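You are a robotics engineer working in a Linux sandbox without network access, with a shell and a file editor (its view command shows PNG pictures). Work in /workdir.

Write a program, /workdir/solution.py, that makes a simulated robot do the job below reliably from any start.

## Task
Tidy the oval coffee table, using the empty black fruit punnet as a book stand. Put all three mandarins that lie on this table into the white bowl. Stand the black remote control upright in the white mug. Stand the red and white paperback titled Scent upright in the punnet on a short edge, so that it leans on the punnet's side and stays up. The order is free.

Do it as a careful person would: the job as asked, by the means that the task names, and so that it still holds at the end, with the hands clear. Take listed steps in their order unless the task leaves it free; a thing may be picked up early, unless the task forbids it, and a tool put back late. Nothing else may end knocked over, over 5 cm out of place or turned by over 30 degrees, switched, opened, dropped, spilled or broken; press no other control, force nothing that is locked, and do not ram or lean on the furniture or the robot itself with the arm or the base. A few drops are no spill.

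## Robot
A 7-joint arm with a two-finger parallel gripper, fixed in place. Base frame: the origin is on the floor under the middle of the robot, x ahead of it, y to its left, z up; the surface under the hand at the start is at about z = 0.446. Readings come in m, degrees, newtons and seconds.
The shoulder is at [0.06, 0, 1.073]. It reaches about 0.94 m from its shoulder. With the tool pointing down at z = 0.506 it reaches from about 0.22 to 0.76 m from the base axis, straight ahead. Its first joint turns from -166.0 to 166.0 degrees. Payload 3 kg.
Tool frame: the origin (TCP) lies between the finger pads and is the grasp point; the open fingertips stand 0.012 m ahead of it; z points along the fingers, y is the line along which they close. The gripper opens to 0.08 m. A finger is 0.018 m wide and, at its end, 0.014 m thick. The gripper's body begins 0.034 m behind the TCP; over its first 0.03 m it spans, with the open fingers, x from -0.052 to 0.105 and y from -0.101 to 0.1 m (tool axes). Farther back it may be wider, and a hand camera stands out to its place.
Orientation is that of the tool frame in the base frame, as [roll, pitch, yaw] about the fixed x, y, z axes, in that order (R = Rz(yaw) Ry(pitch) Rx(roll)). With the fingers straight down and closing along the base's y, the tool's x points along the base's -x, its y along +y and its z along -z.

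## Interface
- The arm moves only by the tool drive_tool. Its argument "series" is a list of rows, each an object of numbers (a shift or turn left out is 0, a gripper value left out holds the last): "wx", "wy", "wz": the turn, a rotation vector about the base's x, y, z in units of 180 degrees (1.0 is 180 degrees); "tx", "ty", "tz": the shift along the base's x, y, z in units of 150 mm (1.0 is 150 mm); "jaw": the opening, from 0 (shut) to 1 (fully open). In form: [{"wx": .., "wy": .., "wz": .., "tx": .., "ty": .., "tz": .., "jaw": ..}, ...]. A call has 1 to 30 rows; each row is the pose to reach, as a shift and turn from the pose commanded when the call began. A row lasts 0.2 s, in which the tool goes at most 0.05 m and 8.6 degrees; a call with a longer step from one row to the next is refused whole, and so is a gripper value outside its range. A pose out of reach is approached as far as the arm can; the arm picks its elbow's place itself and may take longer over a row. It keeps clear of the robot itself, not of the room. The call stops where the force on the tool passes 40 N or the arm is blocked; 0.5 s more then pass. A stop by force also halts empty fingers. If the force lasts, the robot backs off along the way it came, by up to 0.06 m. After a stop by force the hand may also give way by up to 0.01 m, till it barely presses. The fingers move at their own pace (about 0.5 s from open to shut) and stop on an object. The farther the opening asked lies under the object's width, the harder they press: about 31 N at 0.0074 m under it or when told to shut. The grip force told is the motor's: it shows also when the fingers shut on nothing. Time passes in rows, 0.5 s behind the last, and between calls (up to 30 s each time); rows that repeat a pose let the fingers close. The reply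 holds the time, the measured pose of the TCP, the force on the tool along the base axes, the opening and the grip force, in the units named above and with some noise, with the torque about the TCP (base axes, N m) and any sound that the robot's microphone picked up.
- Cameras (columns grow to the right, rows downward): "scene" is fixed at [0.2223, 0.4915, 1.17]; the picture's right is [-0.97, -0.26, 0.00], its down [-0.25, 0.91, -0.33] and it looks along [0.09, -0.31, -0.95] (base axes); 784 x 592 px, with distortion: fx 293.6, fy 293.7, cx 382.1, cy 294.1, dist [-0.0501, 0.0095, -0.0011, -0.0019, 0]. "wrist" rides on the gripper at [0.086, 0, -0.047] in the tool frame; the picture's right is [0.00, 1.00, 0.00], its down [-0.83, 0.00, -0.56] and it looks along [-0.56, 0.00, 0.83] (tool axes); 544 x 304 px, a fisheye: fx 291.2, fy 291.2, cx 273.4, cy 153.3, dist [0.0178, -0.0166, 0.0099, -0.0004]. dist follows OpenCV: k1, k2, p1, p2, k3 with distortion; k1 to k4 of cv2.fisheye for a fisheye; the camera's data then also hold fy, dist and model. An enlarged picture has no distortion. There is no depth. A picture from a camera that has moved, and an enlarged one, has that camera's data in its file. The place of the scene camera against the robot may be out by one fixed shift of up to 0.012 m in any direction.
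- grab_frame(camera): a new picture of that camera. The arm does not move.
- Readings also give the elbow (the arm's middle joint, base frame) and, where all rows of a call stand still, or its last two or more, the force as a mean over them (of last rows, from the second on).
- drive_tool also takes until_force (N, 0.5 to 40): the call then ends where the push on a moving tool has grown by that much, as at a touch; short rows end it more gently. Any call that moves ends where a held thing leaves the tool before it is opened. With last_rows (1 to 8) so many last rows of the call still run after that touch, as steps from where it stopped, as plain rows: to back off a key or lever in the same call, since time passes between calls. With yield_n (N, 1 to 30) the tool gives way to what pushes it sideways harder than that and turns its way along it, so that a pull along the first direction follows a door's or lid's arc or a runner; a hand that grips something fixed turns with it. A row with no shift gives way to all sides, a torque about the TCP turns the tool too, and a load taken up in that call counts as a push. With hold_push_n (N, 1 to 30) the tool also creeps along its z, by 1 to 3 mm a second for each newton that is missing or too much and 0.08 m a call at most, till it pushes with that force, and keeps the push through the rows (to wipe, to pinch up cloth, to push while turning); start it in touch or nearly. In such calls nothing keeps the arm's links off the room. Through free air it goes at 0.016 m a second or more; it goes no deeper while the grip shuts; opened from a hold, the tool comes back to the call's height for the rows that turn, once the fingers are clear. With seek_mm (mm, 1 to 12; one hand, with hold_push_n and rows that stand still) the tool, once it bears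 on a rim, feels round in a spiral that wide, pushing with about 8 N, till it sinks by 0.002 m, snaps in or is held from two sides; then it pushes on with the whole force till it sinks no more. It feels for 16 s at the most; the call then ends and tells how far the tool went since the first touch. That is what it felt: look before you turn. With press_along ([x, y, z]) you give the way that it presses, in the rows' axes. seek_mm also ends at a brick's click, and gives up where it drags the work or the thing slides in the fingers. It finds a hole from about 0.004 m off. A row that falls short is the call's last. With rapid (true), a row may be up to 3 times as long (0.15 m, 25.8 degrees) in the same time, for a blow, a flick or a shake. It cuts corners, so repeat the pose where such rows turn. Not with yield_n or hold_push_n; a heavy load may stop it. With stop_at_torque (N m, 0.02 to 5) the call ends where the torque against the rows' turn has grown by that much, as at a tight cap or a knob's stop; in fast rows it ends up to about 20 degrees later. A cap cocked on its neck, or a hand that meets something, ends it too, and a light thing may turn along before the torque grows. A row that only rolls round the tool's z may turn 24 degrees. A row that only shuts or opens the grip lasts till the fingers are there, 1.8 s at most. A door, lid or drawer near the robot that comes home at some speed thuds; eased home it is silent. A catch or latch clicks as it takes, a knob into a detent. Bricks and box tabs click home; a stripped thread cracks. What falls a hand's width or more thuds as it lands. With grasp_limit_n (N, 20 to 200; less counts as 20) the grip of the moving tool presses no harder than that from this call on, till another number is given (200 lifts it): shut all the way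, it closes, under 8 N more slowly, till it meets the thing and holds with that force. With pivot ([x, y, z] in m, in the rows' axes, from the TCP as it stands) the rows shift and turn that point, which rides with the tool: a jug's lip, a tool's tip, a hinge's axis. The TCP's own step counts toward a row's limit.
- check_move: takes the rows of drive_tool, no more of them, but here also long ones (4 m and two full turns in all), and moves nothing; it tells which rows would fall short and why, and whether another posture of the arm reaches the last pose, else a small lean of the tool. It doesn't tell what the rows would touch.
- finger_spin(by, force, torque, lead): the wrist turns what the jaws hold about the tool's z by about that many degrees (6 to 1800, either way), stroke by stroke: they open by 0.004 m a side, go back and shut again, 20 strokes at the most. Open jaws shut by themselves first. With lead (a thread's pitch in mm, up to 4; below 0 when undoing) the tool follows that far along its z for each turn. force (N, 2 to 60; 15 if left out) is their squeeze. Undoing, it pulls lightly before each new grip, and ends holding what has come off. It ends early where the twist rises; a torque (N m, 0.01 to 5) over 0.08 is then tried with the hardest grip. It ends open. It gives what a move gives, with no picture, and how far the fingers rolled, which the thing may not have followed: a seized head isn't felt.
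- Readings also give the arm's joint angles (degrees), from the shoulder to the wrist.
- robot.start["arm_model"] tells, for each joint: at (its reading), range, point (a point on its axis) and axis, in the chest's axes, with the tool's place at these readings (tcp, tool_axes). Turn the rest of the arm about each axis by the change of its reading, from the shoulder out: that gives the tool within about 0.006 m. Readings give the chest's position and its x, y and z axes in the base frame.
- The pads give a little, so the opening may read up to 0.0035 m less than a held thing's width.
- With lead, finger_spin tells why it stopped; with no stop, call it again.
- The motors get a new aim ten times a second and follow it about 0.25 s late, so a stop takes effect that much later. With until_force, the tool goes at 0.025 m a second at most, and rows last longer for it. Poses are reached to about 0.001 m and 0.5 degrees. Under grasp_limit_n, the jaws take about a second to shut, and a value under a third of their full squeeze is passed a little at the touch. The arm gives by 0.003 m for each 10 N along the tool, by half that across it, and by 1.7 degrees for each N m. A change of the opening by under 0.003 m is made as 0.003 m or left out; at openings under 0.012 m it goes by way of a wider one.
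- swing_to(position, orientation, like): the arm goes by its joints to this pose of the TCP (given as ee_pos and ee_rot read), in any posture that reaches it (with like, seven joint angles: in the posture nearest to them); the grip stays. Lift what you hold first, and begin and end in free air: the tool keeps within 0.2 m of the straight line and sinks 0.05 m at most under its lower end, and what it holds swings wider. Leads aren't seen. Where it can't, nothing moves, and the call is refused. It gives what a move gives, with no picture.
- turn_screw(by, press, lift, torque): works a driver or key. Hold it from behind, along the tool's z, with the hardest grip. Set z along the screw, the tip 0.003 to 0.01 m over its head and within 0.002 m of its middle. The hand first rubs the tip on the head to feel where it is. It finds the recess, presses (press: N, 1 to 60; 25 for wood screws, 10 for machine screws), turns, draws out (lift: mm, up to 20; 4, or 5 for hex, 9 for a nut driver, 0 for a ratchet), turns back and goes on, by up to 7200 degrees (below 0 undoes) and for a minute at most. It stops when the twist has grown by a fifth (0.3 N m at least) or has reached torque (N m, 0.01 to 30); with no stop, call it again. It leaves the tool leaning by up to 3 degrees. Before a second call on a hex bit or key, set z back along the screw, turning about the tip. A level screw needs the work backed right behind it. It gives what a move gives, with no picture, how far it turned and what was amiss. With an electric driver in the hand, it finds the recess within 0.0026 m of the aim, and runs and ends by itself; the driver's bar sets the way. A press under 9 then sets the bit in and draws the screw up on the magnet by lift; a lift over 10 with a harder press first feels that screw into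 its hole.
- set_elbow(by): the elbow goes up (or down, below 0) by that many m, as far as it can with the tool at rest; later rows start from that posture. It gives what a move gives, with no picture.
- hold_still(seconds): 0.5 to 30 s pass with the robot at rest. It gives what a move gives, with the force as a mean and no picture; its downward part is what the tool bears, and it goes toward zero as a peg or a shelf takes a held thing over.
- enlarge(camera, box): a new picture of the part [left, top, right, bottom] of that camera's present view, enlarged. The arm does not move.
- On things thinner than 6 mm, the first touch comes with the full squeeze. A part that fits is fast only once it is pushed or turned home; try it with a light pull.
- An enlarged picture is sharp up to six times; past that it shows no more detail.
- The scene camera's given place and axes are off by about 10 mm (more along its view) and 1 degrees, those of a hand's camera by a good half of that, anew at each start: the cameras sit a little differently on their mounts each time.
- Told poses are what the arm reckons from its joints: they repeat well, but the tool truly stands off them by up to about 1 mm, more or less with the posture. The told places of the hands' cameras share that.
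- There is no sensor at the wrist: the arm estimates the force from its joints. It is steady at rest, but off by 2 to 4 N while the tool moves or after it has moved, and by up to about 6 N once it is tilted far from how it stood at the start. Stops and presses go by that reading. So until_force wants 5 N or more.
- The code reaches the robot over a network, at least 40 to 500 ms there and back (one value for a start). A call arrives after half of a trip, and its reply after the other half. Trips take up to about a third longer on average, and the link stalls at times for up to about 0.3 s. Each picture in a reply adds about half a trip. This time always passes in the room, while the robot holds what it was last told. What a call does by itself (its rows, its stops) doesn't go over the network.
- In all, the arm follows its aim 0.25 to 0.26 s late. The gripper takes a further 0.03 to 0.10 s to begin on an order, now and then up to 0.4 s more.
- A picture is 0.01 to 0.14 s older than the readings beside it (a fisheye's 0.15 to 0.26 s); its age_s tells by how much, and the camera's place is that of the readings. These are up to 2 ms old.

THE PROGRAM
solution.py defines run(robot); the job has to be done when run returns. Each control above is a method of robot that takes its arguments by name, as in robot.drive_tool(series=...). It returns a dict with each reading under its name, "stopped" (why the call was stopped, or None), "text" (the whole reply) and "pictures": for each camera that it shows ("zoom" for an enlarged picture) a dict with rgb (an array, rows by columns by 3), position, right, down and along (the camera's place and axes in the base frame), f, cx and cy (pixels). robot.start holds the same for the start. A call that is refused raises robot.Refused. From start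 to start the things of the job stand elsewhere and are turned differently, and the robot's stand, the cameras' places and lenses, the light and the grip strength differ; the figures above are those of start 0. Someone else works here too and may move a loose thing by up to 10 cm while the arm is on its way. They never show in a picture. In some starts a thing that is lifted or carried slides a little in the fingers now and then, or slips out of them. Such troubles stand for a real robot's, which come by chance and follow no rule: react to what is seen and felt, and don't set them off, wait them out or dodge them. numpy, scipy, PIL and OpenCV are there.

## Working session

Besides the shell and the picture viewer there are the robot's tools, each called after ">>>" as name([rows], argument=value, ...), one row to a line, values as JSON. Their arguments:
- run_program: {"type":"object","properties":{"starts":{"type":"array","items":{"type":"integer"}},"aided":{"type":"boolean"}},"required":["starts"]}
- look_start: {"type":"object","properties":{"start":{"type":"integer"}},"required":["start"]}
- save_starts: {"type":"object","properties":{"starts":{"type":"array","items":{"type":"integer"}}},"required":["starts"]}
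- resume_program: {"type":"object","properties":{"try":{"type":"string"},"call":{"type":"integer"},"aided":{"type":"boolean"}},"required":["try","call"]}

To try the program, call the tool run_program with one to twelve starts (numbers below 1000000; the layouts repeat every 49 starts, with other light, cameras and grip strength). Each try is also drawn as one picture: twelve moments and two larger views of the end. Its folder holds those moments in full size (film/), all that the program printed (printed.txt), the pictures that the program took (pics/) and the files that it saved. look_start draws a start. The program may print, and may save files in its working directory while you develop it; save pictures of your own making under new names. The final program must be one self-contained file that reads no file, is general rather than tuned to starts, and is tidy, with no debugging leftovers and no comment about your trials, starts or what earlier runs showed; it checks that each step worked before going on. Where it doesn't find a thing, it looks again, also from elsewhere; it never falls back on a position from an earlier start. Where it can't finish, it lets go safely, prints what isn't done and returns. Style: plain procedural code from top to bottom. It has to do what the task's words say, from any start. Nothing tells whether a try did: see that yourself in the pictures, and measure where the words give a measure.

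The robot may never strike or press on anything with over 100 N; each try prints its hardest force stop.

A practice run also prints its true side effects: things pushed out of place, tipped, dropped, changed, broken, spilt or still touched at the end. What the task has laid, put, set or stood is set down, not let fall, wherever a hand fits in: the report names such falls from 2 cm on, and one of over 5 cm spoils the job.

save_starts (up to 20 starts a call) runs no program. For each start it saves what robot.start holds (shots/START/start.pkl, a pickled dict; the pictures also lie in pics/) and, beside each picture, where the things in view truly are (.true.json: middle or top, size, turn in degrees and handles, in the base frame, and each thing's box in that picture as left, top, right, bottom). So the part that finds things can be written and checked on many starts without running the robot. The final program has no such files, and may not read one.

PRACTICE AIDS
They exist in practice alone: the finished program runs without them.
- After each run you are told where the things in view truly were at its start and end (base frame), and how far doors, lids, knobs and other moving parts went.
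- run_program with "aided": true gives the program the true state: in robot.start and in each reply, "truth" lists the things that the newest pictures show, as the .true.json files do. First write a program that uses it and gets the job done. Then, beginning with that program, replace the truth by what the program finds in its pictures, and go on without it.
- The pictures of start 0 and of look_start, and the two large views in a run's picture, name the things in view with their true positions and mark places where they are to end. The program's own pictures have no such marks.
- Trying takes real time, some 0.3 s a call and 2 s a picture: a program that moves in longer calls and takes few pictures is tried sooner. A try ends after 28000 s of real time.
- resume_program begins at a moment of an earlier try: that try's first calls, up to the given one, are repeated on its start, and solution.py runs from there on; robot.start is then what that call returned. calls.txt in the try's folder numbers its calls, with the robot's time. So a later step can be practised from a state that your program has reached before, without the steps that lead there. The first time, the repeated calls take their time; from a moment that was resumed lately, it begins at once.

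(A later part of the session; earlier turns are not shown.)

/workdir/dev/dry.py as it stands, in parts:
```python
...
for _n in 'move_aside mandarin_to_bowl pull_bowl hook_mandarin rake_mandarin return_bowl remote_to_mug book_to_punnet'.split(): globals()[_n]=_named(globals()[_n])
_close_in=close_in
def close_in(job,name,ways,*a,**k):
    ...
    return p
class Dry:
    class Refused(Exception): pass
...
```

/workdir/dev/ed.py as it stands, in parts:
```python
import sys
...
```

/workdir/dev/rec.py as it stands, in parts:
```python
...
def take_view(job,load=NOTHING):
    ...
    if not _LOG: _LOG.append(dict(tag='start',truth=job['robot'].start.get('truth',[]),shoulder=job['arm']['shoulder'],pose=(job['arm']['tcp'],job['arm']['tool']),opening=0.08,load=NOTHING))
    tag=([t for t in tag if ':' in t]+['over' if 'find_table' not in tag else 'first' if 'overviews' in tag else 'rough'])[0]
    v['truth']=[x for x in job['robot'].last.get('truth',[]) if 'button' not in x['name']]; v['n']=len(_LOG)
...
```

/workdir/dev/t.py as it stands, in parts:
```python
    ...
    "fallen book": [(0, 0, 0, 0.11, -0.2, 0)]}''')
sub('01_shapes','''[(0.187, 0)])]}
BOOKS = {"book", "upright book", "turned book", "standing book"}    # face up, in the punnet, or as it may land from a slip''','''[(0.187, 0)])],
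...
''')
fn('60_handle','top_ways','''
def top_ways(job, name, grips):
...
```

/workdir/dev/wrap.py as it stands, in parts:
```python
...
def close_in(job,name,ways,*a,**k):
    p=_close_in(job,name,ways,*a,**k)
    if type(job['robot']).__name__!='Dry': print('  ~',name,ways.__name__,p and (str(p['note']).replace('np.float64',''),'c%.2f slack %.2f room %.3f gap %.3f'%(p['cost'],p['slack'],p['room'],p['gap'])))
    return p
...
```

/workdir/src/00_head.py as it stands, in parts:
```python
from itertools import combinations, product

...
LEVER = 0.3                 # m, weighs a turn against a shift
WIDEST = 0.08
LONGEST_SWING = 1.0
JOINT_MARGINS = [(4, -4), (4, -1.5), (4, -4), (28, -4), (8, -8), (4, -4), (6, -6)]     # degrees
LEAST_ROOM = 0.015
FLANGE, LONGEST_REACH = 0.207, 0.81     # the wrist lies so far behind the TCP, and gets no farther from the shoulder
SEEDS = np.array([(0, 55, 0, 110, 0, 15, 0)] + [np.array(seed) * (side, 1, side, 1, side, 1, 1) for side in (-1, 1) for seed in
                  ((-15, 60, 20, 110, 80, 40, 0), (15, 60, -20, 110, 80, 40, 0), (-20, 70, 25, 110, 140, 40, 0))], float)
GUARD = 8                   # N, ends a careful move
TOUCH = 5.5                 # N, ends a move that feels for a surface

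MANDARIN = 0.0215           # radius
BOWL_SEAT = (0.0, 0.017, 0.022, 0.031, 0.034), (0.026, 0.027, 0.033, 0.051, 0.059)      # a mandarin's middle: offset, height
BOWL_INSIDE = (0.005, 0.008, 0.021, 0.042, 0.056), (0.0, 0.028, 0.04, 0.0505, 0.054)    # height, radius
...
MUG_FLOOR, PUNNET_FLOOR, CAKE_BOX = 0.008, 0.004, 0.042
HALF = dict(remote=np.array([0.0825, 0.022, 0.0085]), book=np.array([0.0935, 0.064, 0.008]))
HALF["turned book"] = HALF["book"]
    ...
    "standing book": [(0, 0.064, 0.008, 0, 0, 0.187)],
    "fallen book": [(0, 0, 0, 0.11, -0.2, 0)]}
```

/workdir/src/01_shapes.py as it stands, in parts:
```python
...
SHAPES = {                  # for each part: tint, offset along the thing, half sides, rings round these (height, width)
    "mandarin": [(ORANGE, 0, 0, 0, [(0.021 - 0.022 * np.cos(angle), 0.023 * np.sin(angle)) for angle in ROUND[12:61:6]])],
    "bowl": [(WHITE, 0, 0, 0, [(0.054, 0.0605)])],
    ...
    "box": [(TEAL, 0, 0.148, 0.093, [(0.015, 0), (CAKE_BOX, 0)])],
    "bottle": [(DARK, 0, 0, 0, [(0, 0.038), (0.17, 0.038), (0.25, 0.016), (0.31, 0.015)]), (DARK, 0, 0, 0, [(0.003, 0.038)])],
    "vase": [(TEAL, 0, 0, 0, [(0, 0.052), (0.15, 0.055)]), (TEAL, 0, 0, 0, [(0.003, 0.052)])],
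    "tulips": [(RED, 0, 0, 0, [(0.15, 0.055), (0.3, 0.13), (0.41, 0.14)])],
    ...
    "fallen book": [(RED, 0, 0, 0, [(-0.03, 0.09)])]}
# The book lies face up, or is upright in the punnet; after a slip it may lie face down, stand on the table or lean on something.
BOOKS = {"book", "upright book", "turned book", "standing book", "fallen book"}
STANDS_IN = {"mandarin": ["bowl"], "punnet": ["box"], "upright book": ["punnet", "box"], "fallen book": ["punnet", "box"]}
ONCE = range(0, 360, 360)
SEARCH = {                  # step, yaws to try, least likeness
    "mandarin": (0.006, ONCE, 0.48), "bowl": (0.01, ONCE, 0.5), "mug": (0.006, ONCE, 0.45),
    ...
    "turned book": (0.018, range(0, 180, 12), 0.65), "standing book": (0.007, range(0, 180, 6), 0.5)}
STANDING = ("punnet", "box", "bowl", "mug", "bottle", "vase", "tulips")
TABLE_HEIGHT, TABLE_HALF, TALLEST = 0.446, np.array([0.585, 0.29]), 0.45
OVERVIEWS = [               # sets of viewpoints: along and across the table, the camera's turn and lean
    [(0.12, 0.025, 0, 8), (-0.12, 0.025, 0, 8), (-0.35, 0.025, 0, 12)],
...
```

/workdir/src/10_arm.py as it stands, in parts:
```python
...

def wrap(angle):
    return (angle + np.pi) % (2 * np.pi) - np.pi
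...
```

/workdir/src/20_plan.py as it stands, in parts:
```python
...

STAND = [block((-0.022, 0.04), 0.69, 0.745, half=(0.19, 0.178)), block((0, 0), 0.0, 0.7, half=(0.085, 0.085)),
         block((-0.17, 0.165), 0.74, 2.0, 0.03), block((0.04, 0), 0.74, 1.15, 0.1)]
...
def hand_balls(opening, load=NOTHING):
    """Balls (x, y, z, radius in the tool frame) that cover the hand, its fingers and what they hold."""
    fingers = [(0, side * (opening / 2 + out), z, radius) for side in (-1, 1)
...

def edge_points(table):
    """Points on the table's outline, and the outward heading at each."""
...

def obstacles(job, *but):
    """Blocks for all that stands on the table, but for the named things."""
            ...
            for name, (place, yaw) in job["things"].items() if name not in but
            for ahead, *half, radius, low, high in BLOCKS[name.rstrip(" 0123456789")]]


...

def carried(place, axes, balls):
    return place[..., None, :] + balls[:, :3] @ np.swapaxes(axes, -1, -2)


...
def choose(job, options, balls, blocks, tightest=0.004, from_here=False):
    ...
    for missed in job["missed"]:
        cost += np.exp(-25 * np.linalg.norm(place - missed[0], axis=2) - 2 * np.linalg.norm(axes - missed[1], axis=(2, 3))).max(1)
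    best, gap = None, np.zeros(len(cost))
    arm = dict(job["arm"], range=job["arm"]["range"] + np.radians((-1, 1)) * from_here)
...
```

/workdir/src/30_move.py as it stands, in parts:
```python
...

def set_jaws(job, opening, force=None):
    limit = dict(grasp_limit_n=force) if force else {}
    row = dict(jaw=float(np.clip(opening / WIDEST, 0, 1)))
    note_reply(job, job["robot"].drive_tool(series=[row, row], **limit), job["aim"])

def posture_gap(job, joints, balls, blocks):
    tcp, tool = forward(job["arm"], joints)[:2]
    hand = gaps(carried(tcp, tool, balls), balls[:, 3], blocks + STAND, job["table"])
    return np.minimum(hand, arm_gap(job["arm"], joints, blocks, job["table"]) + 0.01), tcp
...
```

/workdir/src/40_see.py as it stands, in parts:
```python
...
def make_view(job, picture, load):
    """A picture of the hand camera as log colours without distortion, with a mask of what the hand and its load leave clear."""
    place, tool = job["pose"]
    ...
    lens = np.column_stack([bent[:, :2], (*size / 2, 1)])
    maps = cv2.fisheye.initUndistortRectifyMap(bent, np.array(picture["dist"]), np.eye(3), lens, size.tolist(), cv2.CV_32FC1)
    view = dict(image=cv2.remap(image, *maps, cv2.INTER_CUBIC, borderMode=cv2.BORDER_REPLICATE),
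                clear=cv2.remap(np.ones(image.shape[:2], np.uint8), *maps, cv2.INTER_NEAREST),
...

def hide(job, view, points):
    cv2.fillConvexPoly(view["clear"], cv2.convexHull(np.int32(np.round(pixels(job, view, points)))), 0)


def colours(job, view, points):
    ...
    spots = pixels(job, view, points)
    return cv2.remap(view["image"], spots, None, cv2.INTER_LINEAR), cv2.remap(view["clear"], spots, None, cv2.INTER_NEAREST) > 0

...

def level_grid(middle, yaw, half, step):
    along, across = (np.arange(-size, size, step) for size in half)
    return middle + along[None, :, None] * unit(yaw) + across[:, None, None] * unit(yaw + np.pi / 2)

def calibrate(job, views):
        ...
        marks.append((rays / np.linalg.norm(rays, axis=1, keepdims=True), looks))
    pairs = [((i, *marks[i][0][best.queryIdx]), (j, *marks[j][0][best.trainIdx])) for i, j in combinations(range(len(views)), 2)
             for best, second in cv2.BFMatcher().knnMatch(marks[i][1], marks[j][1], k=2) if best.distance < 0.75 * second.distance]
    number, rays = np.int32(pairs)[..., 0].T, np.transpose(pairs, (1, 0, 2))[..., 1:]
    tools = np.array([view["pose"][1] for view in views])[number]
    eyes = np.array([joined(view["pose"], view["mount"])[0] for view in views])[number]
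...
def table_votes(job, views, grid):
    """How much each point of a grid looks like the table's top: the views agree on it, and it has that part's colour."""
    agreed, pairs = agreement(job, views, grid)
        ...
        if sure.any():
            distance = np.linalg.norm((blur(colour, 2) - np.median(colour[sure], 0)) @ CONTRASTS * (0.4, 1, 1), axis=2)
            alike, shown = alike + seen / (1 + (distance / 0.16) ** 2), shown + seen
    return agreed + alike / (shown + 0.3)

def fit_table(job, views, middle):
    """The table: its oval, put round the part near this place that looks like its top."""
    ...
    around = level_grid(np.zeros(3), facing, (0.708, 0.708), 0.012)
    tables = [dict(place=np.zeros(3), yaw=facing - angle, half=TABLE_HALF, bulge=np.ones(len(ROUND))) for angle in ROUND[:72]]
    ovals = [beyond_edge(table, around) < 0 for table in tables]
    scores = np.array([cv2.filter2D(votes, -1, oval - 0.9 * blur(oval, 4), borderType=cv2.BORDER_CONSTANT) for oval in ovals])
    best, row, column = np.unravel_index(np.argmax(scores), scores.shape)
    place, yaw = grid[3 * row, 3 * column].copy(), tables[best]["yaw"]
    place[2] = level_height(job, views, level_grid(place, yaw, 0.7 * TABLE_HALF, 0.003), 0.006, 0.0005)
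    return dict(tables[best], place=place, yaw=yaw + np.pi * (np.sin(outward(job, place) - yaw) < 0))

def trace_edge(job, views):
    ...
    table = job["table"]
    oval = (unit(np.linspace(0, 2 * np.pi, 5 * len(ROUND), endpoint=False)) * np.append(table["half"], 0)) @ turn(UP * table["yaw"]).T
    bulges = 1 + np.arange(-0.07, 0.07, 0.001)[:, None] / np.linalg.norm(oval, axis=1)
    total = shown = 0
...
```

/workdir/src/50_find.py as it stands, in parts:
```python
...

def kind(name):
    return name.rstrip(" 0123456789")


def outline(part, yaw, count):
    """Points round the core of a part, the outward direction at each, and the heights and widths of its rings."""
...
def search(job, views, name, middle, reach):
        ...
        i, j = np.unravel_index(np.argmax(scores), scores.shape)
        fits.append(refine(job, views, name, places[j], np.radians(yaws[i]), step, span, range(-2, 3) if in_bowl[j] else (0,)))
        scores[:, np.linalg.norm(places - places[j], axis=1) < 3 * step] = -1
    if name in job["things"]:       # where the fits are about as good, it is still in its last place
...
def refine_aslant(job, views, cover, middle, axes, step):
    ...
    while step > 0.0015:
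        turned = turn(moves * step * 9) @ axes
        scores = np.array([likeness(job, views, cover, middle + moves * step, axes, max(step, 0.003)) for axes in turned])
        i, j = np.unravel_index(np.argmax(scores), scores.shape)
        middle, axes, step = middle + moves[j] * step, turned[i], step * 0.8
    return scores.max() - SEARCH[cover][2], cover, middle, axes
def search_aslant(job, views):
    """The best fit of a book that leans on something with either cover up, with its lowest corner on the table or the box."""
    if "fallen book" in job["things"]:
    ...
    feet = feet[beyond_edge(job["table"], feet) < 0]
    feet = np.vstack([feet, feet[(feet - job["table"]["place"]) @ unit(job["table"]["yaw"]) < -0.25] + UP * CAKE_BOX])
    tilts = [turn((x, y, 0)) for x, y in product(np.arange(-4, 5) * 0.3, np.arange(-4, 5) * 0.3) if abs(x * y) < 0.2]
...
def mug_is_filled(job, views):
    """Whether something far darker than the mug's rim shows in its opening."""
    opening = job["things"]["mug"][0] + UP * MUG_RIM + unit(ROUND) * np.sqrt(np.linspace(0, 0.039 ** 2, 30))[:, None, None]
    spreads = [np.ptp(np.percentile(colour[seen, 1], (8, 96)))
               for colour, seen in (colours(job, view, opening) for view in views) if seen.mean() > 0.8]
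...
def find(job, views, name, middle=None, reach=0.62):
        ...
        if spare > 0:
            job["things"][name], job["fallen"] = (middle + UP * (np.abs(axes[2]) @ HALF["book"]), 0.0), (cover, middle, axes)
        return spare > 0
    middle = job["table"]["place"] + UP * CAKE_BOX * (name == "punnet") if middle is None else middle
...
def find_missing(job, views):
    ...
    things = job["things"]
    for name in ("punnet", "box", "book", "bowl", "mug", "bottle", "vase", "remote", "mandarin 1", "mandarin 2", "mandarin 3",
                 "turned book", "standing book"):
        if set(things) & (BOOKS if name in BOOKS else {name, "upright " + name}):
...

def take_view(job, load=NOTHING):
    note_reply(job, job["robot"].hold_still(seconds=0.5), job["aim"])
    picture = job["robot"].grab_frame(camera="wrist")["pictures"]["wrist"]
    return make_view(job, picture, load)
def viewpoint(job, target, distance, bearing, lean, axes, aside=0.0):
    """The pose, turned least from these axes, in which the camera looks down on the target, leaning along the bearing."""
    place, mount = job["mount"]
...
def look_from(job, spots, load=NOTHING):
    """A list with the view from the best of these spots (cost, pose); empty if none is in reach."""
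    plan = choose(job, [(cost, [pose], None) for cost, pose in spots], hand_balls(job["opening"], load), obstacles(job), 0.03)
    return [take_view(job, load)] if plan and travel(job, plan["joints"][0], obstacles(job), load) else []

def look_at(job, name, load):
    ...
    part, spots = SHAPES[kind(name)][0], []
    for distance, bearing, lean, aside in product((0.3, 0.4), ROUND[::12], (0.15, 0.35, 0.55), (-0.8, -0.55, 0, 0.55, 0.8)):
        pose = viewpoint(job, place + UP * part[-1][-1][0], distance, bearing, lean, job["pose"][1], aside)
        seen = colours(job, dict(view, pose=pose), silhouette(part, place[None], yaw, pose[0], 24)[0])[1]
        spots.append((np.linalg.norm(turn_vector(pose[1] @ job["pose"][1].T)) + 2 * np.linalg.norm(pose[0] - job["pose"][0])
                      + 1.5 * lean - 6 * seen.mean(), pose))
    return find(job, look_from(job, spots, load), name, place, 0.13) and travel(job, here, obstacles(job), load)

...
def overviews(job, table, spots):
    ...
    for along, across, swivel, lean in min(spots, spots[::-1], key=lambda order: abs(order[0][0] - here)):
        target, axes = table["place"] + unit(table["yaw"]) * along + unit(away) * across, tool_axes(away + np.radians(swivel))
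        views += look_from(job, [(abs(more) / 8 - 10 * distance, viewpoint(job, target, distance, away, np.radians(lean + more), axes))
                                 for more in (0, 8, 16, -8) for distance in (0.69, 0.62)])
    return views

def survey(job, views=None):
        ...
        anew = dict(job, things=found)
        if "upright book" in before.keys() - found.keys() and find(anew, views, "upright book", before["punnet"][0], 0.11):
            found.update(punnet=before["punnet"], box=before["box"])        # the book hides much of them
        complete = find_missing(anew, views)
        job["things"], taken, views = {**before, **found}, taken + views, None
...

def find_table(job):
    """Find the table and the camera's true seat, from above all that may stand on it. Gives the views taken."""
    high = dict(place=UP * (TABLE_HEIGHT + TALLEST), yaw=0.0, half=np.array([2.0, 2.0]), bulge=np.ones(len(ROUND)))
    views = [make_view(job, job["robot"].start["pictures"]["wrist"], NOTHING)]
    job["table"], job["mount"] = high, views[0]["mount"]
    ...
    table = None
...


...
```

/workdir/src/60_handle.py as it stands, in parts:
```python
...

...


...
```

```bash
cd /workdir && cp -r src src_bak2 && cd dev && python - <<'E'
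from ed import *
sub('00_head','from itertools import combinations, product','''"""Tidy the coffee table: the mandarins into the bowl, the remote into the mug, the paperback into the punnet.

The program surveys the table with the hand camera, does one step, and surveys again, till a survey shows
nothing left to do. Each step is chosen from many ways for the tool, by a model of the arm and of the room.
Lengths are in m and angles in radians, unless noted. A pose is a place and a matrix of axes.

All that is known is kept in the dict `job`, among it:
    things      for each thing found, the middle of its underside and its yaw
    table       the top's middle, yaw, half sides and outline
    pose, aim   the tool's pose as measured and as commanded
    missed      poses that the tool failed to get to, which later plans avoid
"""
from itertools import combinations, product''')
sub('00_head','''WIDEST = 0.08
LONGEST_SWING = 1.0
''','''WIDEST = 0.08               # opening of the fingers
LONGEST_SWING = 1.0         # of a joint in one call
''')
sub('00_head','LEAST_ROOM = 0.015\n','LEAST_ROOM = 0.015          # round the arm\'s links\n')
sub('00_head','''SEEDS = np.array([(0, 55, 0, 110, 0, 15, 0)] + [np.array(seed) * (side, 1, side, 1, side, 1, 1) for side in (-1, 1) for seed in
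                  ((-15, 60, 20, 110, 80, 40, 0), (15, 60, -20, 110, 80, 40, 0), (-20, 70, 25, 110, 140, 40, 0))], float)
''','''SEEDS = [                   # postures to begin a search from, in degrees
    (0, 55, 0, 110, 0, 15, 0),
    (15, 60, -20, 110, -80, 40, 0), (-15, 60, 20, 110, -80, 40, 0), (20, 70, -25, 110, -140, 40, 0),
    (-15, 60, 20, 110, 80, 40, 0), (15, 60, -20, 110, 80, 40, 0), (-20, 70, 25, 110, 140, 40, 0)]
''')
sub('00_head','''TOUCH = 5.5                 # N, ends a move that feels for a surface
''','''TOUCH = 5.5                 # N, ends a move that feels for a surface
GENTLE, FIRM = 20, 200      # N, limits of the grip
MOST_STEPS, MOST_REPEATS = 30, 4
''')
sub('00_head','''HALF = dict(remote=np.array([0.0825, 0.022, 0.0085]), book=np.array([0.0935, 0.064, 0.008]))''','''HALF = dict(remote=np.array([0.0825, 0.022, 0.0085]), book=np.array([0.0935, 0.064, 0.008]))     # half sides''')
sub('00_head','''    "fallen book": [(0, 0, 0, 0.11, -0.2, 0)]}
''','''    "fallen book": [(0, 0, 0, 0.11, -0.2, 0)]}

''')
sub('01_shapes','''    "mandarin": [(ORANGE, 0, 0, 0, [(0.021 - 0.022 * np.cos(angle), 0.023 * np.sin(angle)) for angle in ROUND[12:61:6]])],''','''    "mandarin": [(ORANGE, 0, 0, 0, [(0.021 - 0.022 * np.cos(a), 0.023 * np.sin(a)) for a in ROUND[12:61:6]])],''')
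sub('01_shapes','''(0.31, 0.015)]), (DARK, 0, 0, 0, [(0.003, 0.038)])],''','''(0.31, 0.015)]),
               (DARK, 0, 0, 0, [(0.003, 0.038)])],''')
sub('01_shapes','''# The book lies face up, or is upright in the punnet; after a slip it may lie face down, stand on the table or lean on something.
BOOKS = {"book", "upright book", "turned book", "standing book", "fallen book"}
STANDS_IN = {"mandarin": ["bowl"], "punnet": ["box"], "upright book": ["punnet", "box"], "fallen book": ["punnet", "box"]}
''','''# The book lies face up or is upright in the punnet; if it slips, it may land face down, on end or aslant.
BOOKS = {"book", "upright book", "turned book", "standing book", "fallen book"}
STANDS_IN = {"mandarin": ["bowl"], "punnet": ["box"],
             "upright book": ["punnet", "box"], "fallen book": ["punnet", "box"]}
''')
s=open('/workdir/src/01_shapes.py').read(); i=s.index('SEARCH = {'); j=s.index('STANDING = ')
s=s[:i]+'''SEARCH = {                  # step, yaws to try in degrees, least likeness
    "mandarin": (0.006, ONCE, 0.48),
    "bowl": (0.01, ONCE, 0.5),
    "mug": (0.006, ONCE, 0.45),
    "handle": (0.003, range(0, 360, 8), 0),
    "remote": (0.012, range(0, 180, 10), 0.3),
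    "book": (0.018, range(0, 360, 12), 0.5),
    "punnet": (0.018, range(0, 180, 12), 0.5),
    "box": (0.02, range(0, 180, 10), 0.2),
    "bottle": (0.012, ONCE, 0.2),
    "vase": (0.016, ONCE, 0.1),
    "upright book": (0.007, range(0, 180, 6), 0.5),
    "turned book": (0.018, range(0, 180, 12), 0.65),
    "standing book": (0.007, range(0, 180, 6), 0.5)}
'''+s[j:]
s=s.replace("the camera's turn and lean","the camera's turn and lean in degrees")
s=s.replace("TABLE_HEIGHT, TABLE_HALF, TALLEST = 0.446, np.array([0.585, 0.29]), 0.45","TABLE_HEIGHT = 0.446        # roughly; the true height is seen and felt\nTABLE_HALF = np.array([0.585, 0.29])\nTALLEST = 0.45              # of what may stand on the table")
open('/workdir/src/01_shapes.py','w').write(s)

fn('20_plan','edge_points','')
sub('20_plan','''STAND = [block(''','''# The robot's own stand and trunk, and balls (x, y, z, radius in the tool frame) that cover the hand.
STAND = [block(''')
sub('20_plan','''    """Balls (x, y, z, radius in the tool frame) that cover the hand, its fingers and what they hold."""''','''    """Balls that cover the hand, its fingers and what they hold."""''')
sub('20_plan','''def obstacles(job, *but):''','''def kind(name):
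    return name.rstrip(" 0123456789")


def obstacles(job, *but):''')
sub('20_plan','''BLOCKS[name.rstrip(" 0123456789")]]
''','''BLOCKS[kind(name)]]


def blocks_of(job, name):
    return obstacles(job, *job["things"].keys() - {name})
''')
sub('50_find','''def kind(name):
    return name.rstrip(" 0123456789")


''','')
sub('20_plan','''def carried(place, axes, balls):
''','''def carried(place, axes, balls):
    """Where the balls of a frame are when it has this pose, or each of these poses."""
''')
sub('20_plan','''        cost += np.exp(-25 * np.linalg.norm(place - missed[0], axis=2) - 2 * np.linalg.norm(axes - missed[1], axis=(2, 3))).max(1)
''','''        apart = 25 * np.linalg.norm(place - missed[0], axis=2) + 2 * np.linalg.norm(axes - missed[1], axis=(2, 3))
        cost += np.exp(-apart).max(1)
''')
fn('20_plan','choose','''
def follow(job, place, axes, blocks, from_here):
    """Postures in which the arm can follow these ways: for each, the way's number, the joints at its poses and a cost.

    A way from here only corrects one that was chosen before, and may use up some of the margins."""
    arm = dict(job["arm"], range=job["arm"]["range"] + np.radians((-1, 1)) * from_here)
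    if from_here:
        owner = np.arange(len(place))
        joints, error = inverse(arm, np.tile(job["joints"], (len(place), 1)), place[:, 0], axes[:, 0], 10)
    else:
        joints, error, owner = postures(arm, place[:, 0], axes[:, 0])
    track, slack, room = joints[:, None], np.full(len(owner), np.inf), np.full(len(owner), np.inf)
    for k in range(place.shape[1]):
        if k:
            joints, error = inverse(arm, track[:, -1], place[owner, k], axes[owner, k], 10)
            error += np.abs(joints - track[:, -1]).max(1) > 0.9
            track = np.concatenate([track, joints[:, None]], 1)
        slack = np.minimum(slack, joint_slack(arm, joints))
        room = np.minimum(room, arm_gap(arm, joints, blocks, job["table"]))
        keep = (error < 0.001) & (room > LEAST_ROOM - 0.005 * from_here)
        owner, track, slack, room = owner[keep], track[keep], slack[keep], room[keep]
        if not len(owner):
            break
    far = np.linalg.norm(track[:, 0] - job["joints"], axis=1)
    return owner, track, 5 * np.maximum(0.2 - slack, 0) + 25 * np.maximum(0.06 - room, 0) + 0.12 * far


def choose(job, ways, balls, blocks, tightest=0.004, from_here=False):
    """The best of several straight-legged ways for the tool, each given as (cost, poses, note).

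    The ways have equally many poses. The plan that results holds the whole cost, the note, the poses
    and the posture at each pose; it is None if no way is in reach and clear."""
    if not ways:
        return None
    cost = np.array([way[0] for way in ways], float)
    place = np.array([[pose[0] for pose in way[1]] for way in ways])
    axes = np.array([[pose[1] for pose in way[1]] for way in ways])
    for missed in job["missed"]:
        apart = 25 * np.linalg.norm(place - missed[0], axis=2) + 2 * np.linalg.norm(axes - missed[1], axis=(2, 3))
        cost += np.exp(-apart).max(1)
    plan, least = None, np.inf
    for some in np.array_split(np.argsort(cost), len(cost) // 200 + 1):
        if least < cost[some[0]] + 0.4:
            break
        gap = np.minimum(gaps(carried(place[some], axes[some], balls), balls[:, 3], blocks),
                         gaps(carried(place[some], axes[some], HAND), HAND[:, 3], [], job["table"])).min(1)
        cost[some] += 60 * np.maximum(0.025 - gap, 0) + 200 * np.maximum(0.008 - gap, 0)
        wrists = np.linalg.norm(place[some] - axes[some, ..., 2] * FLANGE - job["arm"]["shoulder"], axis=2).max(1)
        some = some[(gap > tightest) & (wrists < LONGEST_REACH) & (cost[some] < least)]
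        if not len(some):
            continue
        owners, tracks, strains = follow(job, place[some], axes[some], blocks, from_here)
        for i, track, strain in zip(some[owners], tracks, strains):
            if cost[i] + strain < least:
                least = cost[i] + strain
                plan = dict(cost=least, poses=ways[i][1], note=ways[i][2], joints=track)
    return plan
''')
s=open('wrap.py').read().replace("'c%.2f slack %.2f room %.3f gap %.3f'%(p['cost'],p['slack'],p['room'],p['gap'])","'c%.2f'%p['cost']"); open('wrap.py','w').write(s)
s=open('dry.py').read(); i=s.index('_close_in=close_in'); j=s.index('class Dry:'); open('dry.py','w').write(s[:i]+s[j:])

sub('30_move','''def set_jaws(job, opening, force=None):
''','''def set_jaws(job, opening, force=None):
    """Open or shut the fingers with the tool at rest."""
''')
sub('30_move','''def posture_gap(job, joints, balls, blocks):
''','''def posture_gap(job, joints, balls, blocks):
    """For rows of joint angles: the least gap round arm, hand and load, and the TCP."""
''')

sub('40_see','''    """A picture of the hand camera as log colours without distortion, with a mask of what the hand and its load leave clear."""''','''    """The hand camera's picture in log colours, undistorted, with a mask of what the hand and its load leave clear."""''')
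sub('40_see','''    maps = cv2.fisheye.initUndistortRectifyMap(bent, np.array(picture["dist"]), np.eye(3), lens, size.tolist(), cv2.CV_32FC1)''','''    maps = cv2.fisheye.initUndistortRectifyMap(bent, np.array(picture["dist"]), np.eye(3), lens,
                                               size.tolist(), cv2.CV_32FC1)''')
sub('40_see','''def hide(job, view, points):
''','''def hide(job, view, points):
    """Mask the part of the view that these points span."""
''')
sub('40_see','''    return cv2.remap(view["image"], spots, None, cv2.INTER_LINEAR), cv2.remap(view["clear"], spots, None, cv2.INTER_NEAREST) > 0''','''    seen = cv2.remap(view["clear"], spots, None, cv2.INTER_NEAREST) > 0
    return cv2.remap(view["image"], spots, None, cv2.INTER_LINEAR), seen''')
sub('40_see','''def level_grid(middle, yaw, half, step):
''','''def level_grid(middle, yaw, half, step):
    """Points on a level rectangle with these half sides."""
''')
sub('40_see','''    pairs = [((i, *marks[i][0][best.queryIdx]), (j, *marks[j][0][best.trainIdx])) for i, j in combinations(range(len(views)), 2)
             for best, second in cv2.BFMatcher().knnMatch(marks[i][1], marks[j][1], k=2) if best.distance < 0.75 * second.distance]''','''    pairs = [((i, *marks[i][0][best.queryIdx]), (j, *marks[j][0][best.trainIdx]))
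             for i, j in combinations(range(len(views)), 2)
             for best, second in cv2.BFMatcher().knnMatch(marks[i][1], marks[j][1], k=2)
             if best.distance < 0.75 * second.distance]''')
sub('40_see','''    """How much each point of a grid looks like the table's top: the views agree on it, and it has that part's colour."""''','''    """How much each point of a grid is like the table's top: the views agree on it, and it has that part's colour."""''')
sub('40_see','''            distance = np.linalg.norm((blur(colour, 2) - np.median(colour[sure], 0)) @ CONTRASTS * (0.4, 1, 1), axis=2)
''','''            unlike = (blur(colour, 2) - np.median(colour[sure], 0)) @ CONTRASTS
            distance = np.linalg.norm(unlike * (0.4, 1, 1), axis=2)
''')
sub('40_see','''def fit_table(job, views, middle):''','''def oval_table(place, yaw, half):
    return dict(place=place, yaw=yaw, half=half, bulge=np.ones(len(ROUND)))


def fit_table(job, views, middle):''')
sub('40_see','''    tables = [dict(place=np.zeros(3), yaw=facing - angle, half=TABLE_HALF, bulge=np.ones(len(ROUND))) for angle in ROUND[:72]]
    ovals = [beyond_edge(table, around) < 0 for table in tables]
    scores = np.array([cv2.filter2D(votes, -1, oval - 0.9 * blur(oval, 4), borderType=cv2.BORDER_CONSTANT) for oval in ovals])
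    best, row, column = np.unravel_index(np.argmax(scores), scores.shape)
    place, yaw = grid[3 * row, 3 * column].copy(), tables[best]["yaw"]
''','''    yaws = facing - ROUND[:72]
    ovals = [beyond_edge(oval_table(np.zeros(3), yaw, TABLE_HALF), around) < 0 for yaw in yaws]
    scores = np.array([cv2.filter2D(votes, -1, oval - 0.9 * blur(oval, 4), borderType=cv2.BORDER_CONSTANT)
                       for oval in ovals])
    best, row, column = np.unravel_index(np.argmax(scores), scores.shape)
    place, yaw = grid[3 * row, 3 * column].copy(), yaws[best]
''')
sub('40_see','''    return dict(tables[best], place=place, yaw=yaw + np.pi * (np.sin(outward(job, place) - yaw) < 0))''','''    return oval_table(place, yaw + np.pi * (np.sin(outward(job, place) - yaw) < 0), TABLE_HALF)''')
sub('40_see','''    oval = (unit(np.linspace(0, 2 * np.pi, 5 * len(ROUND), endpoint=False)) * np.append(table["half"], 0)) @ turn(UP * table["yaw"]).T
''','''    circle = unit(np.linspace(0, 2 * np.pi, 5 * len(ROUND), endpoint=False))
    oval = (circle * np.append(table["half"], 0)) @ turn(UP * table["yaw"]).T
''')

sub('50_find','''        fits.append(refine(job, views, name, places[j], np.radians(yaws[i]), step, span, range(-2, 3) if in_bowl[j] else (0,)))
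''','''        levels = range(-2, 3) if in_bowl[j] else (0,)
        fits.append(refine(job, views, name, places[j], np.radians(yaws[i]), step, span, levels))
''')
sub('50_find','''        scores = np.array([likeness(job, views, cover, middle + moves * step, axes, max(step, 0.003)) for axes in turned])
        i, j = np.unravel_index(np.argmax(scores), scores.shape)
        middle, axes, step = middle + moves[j] * step, turned[i], step * 0.8''','''        scores = np.array([likeness(job, views, cover, shifted, axes, max(step, 0.003)) for axes in turned])
        i, j = np.unravel_index(np.argmax(scores), scores.shape)
        middle, axes, step = shifted[j], turned[i], step * 0.8''')
sub('50_find','''        turned = turn(moves * step * 9) @ axes
''','''        shifted, turned = middle + moves * step, turn(moves * step * 9) @ axes
''')
sub('50_find','''    """The best fit of a book that leans on something with either cover up, with its lowest corner on the table or the box."""''','''    """The best fit of a book that leans on something, either cover up, its lowest corner on the table or the box."""''')
sub('50_find','''    feet = np.vstack([feet, feet[(feet - job["table"]["place"]) @ unit(job["table"]["yaw"]) < -0.25] + UP * CAKE_BOX])''','''    feet = np.vstack([feet, feet[gaps(feet[:, None], 0.1, blocks_of(job, "box")) < 0] + UP * CAKE_BOX])''')
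sub('50_find','''    opening = job["things"]["mug"][0] + UP * MUG_RIM + unit(ROUND) * np.sqrt(np.linspace(0, 0.039 ** 2, 30))[:, None, None]
''','''    radii = 0.039 * np.sqrt(np.linspace(0, 1, 30))
    opening = job["things"]["mug"][0] + UP * MUG_RIM + unit(ROUND) * radii[:, None, None]
''')
sub('50_find','''            job["things"][name], job["fallen"] = (middle + UP * (np.abs(axes[2]) @ HALF["book"]), 0.0), (cover, middle, axes)
''','''            job["things"][name] = middle + UP * (np.abs(axes[2]) @ HALF["book"]), 0.0
            job["fallen"] = cover, middle, axes
''')
sub('50_find','''    for name in ("punnet", "box", "book", "bowl", "mug", "bottle", "vase", "remote", "mandarin 1", "mandarin 2", "mandarin 3",
                 "turned book", "standing book"):''','''    for name in ("punnet", "box", "book", "bowl", "mug", "bottle", "vase", "remote",
                 "mandarin 1", "mandarin 2", "mandarin 3", "turned book", "standing book"):''')
sub('50_find','''def take_view(job, load=NOTHING):
''','''def take_view(job, load=NOTHING):
    """A view from the hand camera, once the arm has come to rest."""
''')
sub('50_find','''    """The pose, turned least from these axes, in which the camera looks down on the target, leaning along the bearing."""''','''    """The pose nearest to these axes in which the camera looks down on the target, leaning along the bearing."""''')
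sub('50_find','''    plan = choose(job, [(cost, [pose], None) for cost, pose in spots], hand_balls(job["opening"], load), obstacles(job), 0.03)
''','''    ways = [(cost, [pose], None) for cost, pose in spots]
    plan = choose(job, ways, hand_balls(job["opening"], load), obstacles(job), 0.03)
''')
sub('50_find','''    for distance, bearing, lean, aside in product((0.3, 0.4), ROUND[::12], (0.15, 0.35, 0.55), (-0.8, -0.55, 0, 0.55, 0.8)):
        pose = viewpoint(job, place + UP * part[-1][-1][0], distance, bearing, lean, job["pose"][1], aside)
        seen = colours(job, dict(view, pose=pose), silhouette(part, place[None], yaw, pose[0], 24)[0])[1]
        spots.append((np.linalg.norm(turn_vector(pose[1] @ job["pose"][1].T)) + 2 * np.linalg.norm(pose[0] - job["pose"][0])
                      + 1.5 * lean - 6 * seen.mean(), pose))
''','''    for far, bearing, lean, aside in product((0.3, 0.4), ROUND[::12], (0.15, 0.35, 0.55), (-0.8, -0.55, 0, 0.55, 0.8)):
        pose = viewpoint(job, place + UP * part[-1][-1][0], far, bearing, lean, job["pose"][1], aside)
        seen = colours(job, dict(view, pose=pose), silhouette(part, place[None], yaw, pose[0], 24)[0])[1]
        detour = np.linalg.norm(turn_vector(pose[1] @ job["pose"][1].T)) + 2 * np.linalg.norm(pose[0] - job["pose"][0])
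        spots.append((detour + 1.5 * lean - 6 * seen.mean(), pose))
''')
sub('50_find','''        target, axes = table["place"] + unit(table["yaw"]) * along + unit(away) * across, tool_axes(away + np.radians(swivel))
        views += look_from(job, [(abs(more) / 8 - 10 * distance, viewpoint(job, target, distance, away, np.radians(lean + more), axes))
                                 for more in (0, 8, 16, -8) for distance in (0.69, 0.62)])
''','''        target = table["place"] + unit(table["yaw"]) * along + unit(away) * across
        axes = tool_axes(away + np.radians(swivel))
        poses = [(abs(more) / 8 - 10 * far, viewpoint(job, target, far, away, np.radians(lean + more), axes))
                 for more in (0, 8, 16, -8) for far in (0.69, 0.62)]
        views += look_from(job, poses)
''')
sub('50_find','''        if "upright book" in before.keys() - found.keys() and find(anew, views, "upright book", before["punnet"][0], 0.11):
            found.update(punnet=before["punnet"], box=before["box"])        # the book hides much of them
''','''        if "upright book" in before and "upright book" not in found:
            if find(anew, views, "upright book", before["punnet"][0], 0.11):
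                found.update(punnet=before["punnet"], box=before["box"])        # the book hides much of them
''')
fn('50_find','find_table','''
def find_table(job):
    """Find the table and the camera's true seat, from above all that may stand on it. Gives the views taken."""
    views = [make_view(job, job["robot"].start["pictures"]["wrist"], NOTHING)]
    job["mount"] = views[0]["mount"]
    job["table"] = oval_table(UP * (TABLE_HEIGHT + TALLEST), 0.0, np.array([2.0, 2.0]))
    drive(job, [raised(job["aim"], TABLE_HEIGHT + TALLEST + 0.08 - job["aim"][0][2])], 0.2)
    ahead, foot = outward(job, job["pose"][0]), job["arm"]["shoulder"] * (1, 1, 0) + UP * TABLE_HEIGHT
    for bearing, facing in ahead + np.radians([(39, 25), (13, 25), (-13, -25), (-39, -25)]):
        poses = [(abs(far - 0.56), viewpoint(job, foot + unit(bearing) * far, 0.7, bearing, 0.25, tool_axes(facing)))
                 for far in (0.5, 0.56, 0.62, 0.7)]
        views += look_from(job, poses)
    for spots in (OVERVIEWS[1], OVERVIEWS[0]):
        calibrate(job, views)
        views += overviews(job, fit_table(job, views, foot + unit(ahead) * 0.35), spots)
    calibrate(job, views)
    job["table"] = fit_table(job, views, foot + unit(ahead) * 0.35)
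    return views
''')
sub('50_find','''    ways = [(np.linalg.norm(place - table["place"]), [(place + UP * height, tool_axes(outward(job, place))) for height in (0.14, 0.035, 0.012)], None)
            for place in places]
''','''    ways = [(np.linalg.norm(place - table["place"]),
             [(place + UP * height, tool_axes(outward(job, place))) for height in (0.14, 0.035, 0.012)], None)
            for place in places]
''')
sub('10_arm','''def wrap(angle):''','''def outward(job, place):
    """The heading from the shoulder to this place."""
    return heading(place - job["arm"]["shoulder"])


def wrap(angle):''')
sub('60_handle','''def outward(job, place):
    return heading(place - job["arm"]["shoulder"])


''','')
E
cd ..; awk 'length>120 {print FILENAME":"FNR": "$0}' src/[0-5]*.py | sed 's/src\///'
```

```text
00_head.py:41: BOWL_SEAT = (0.0, 0.017, 0.022, 0.031, 0.034), (0.026, 0.027, 0.033, 0.051, 0.059)      # a mandarin's middle: offset, height
```

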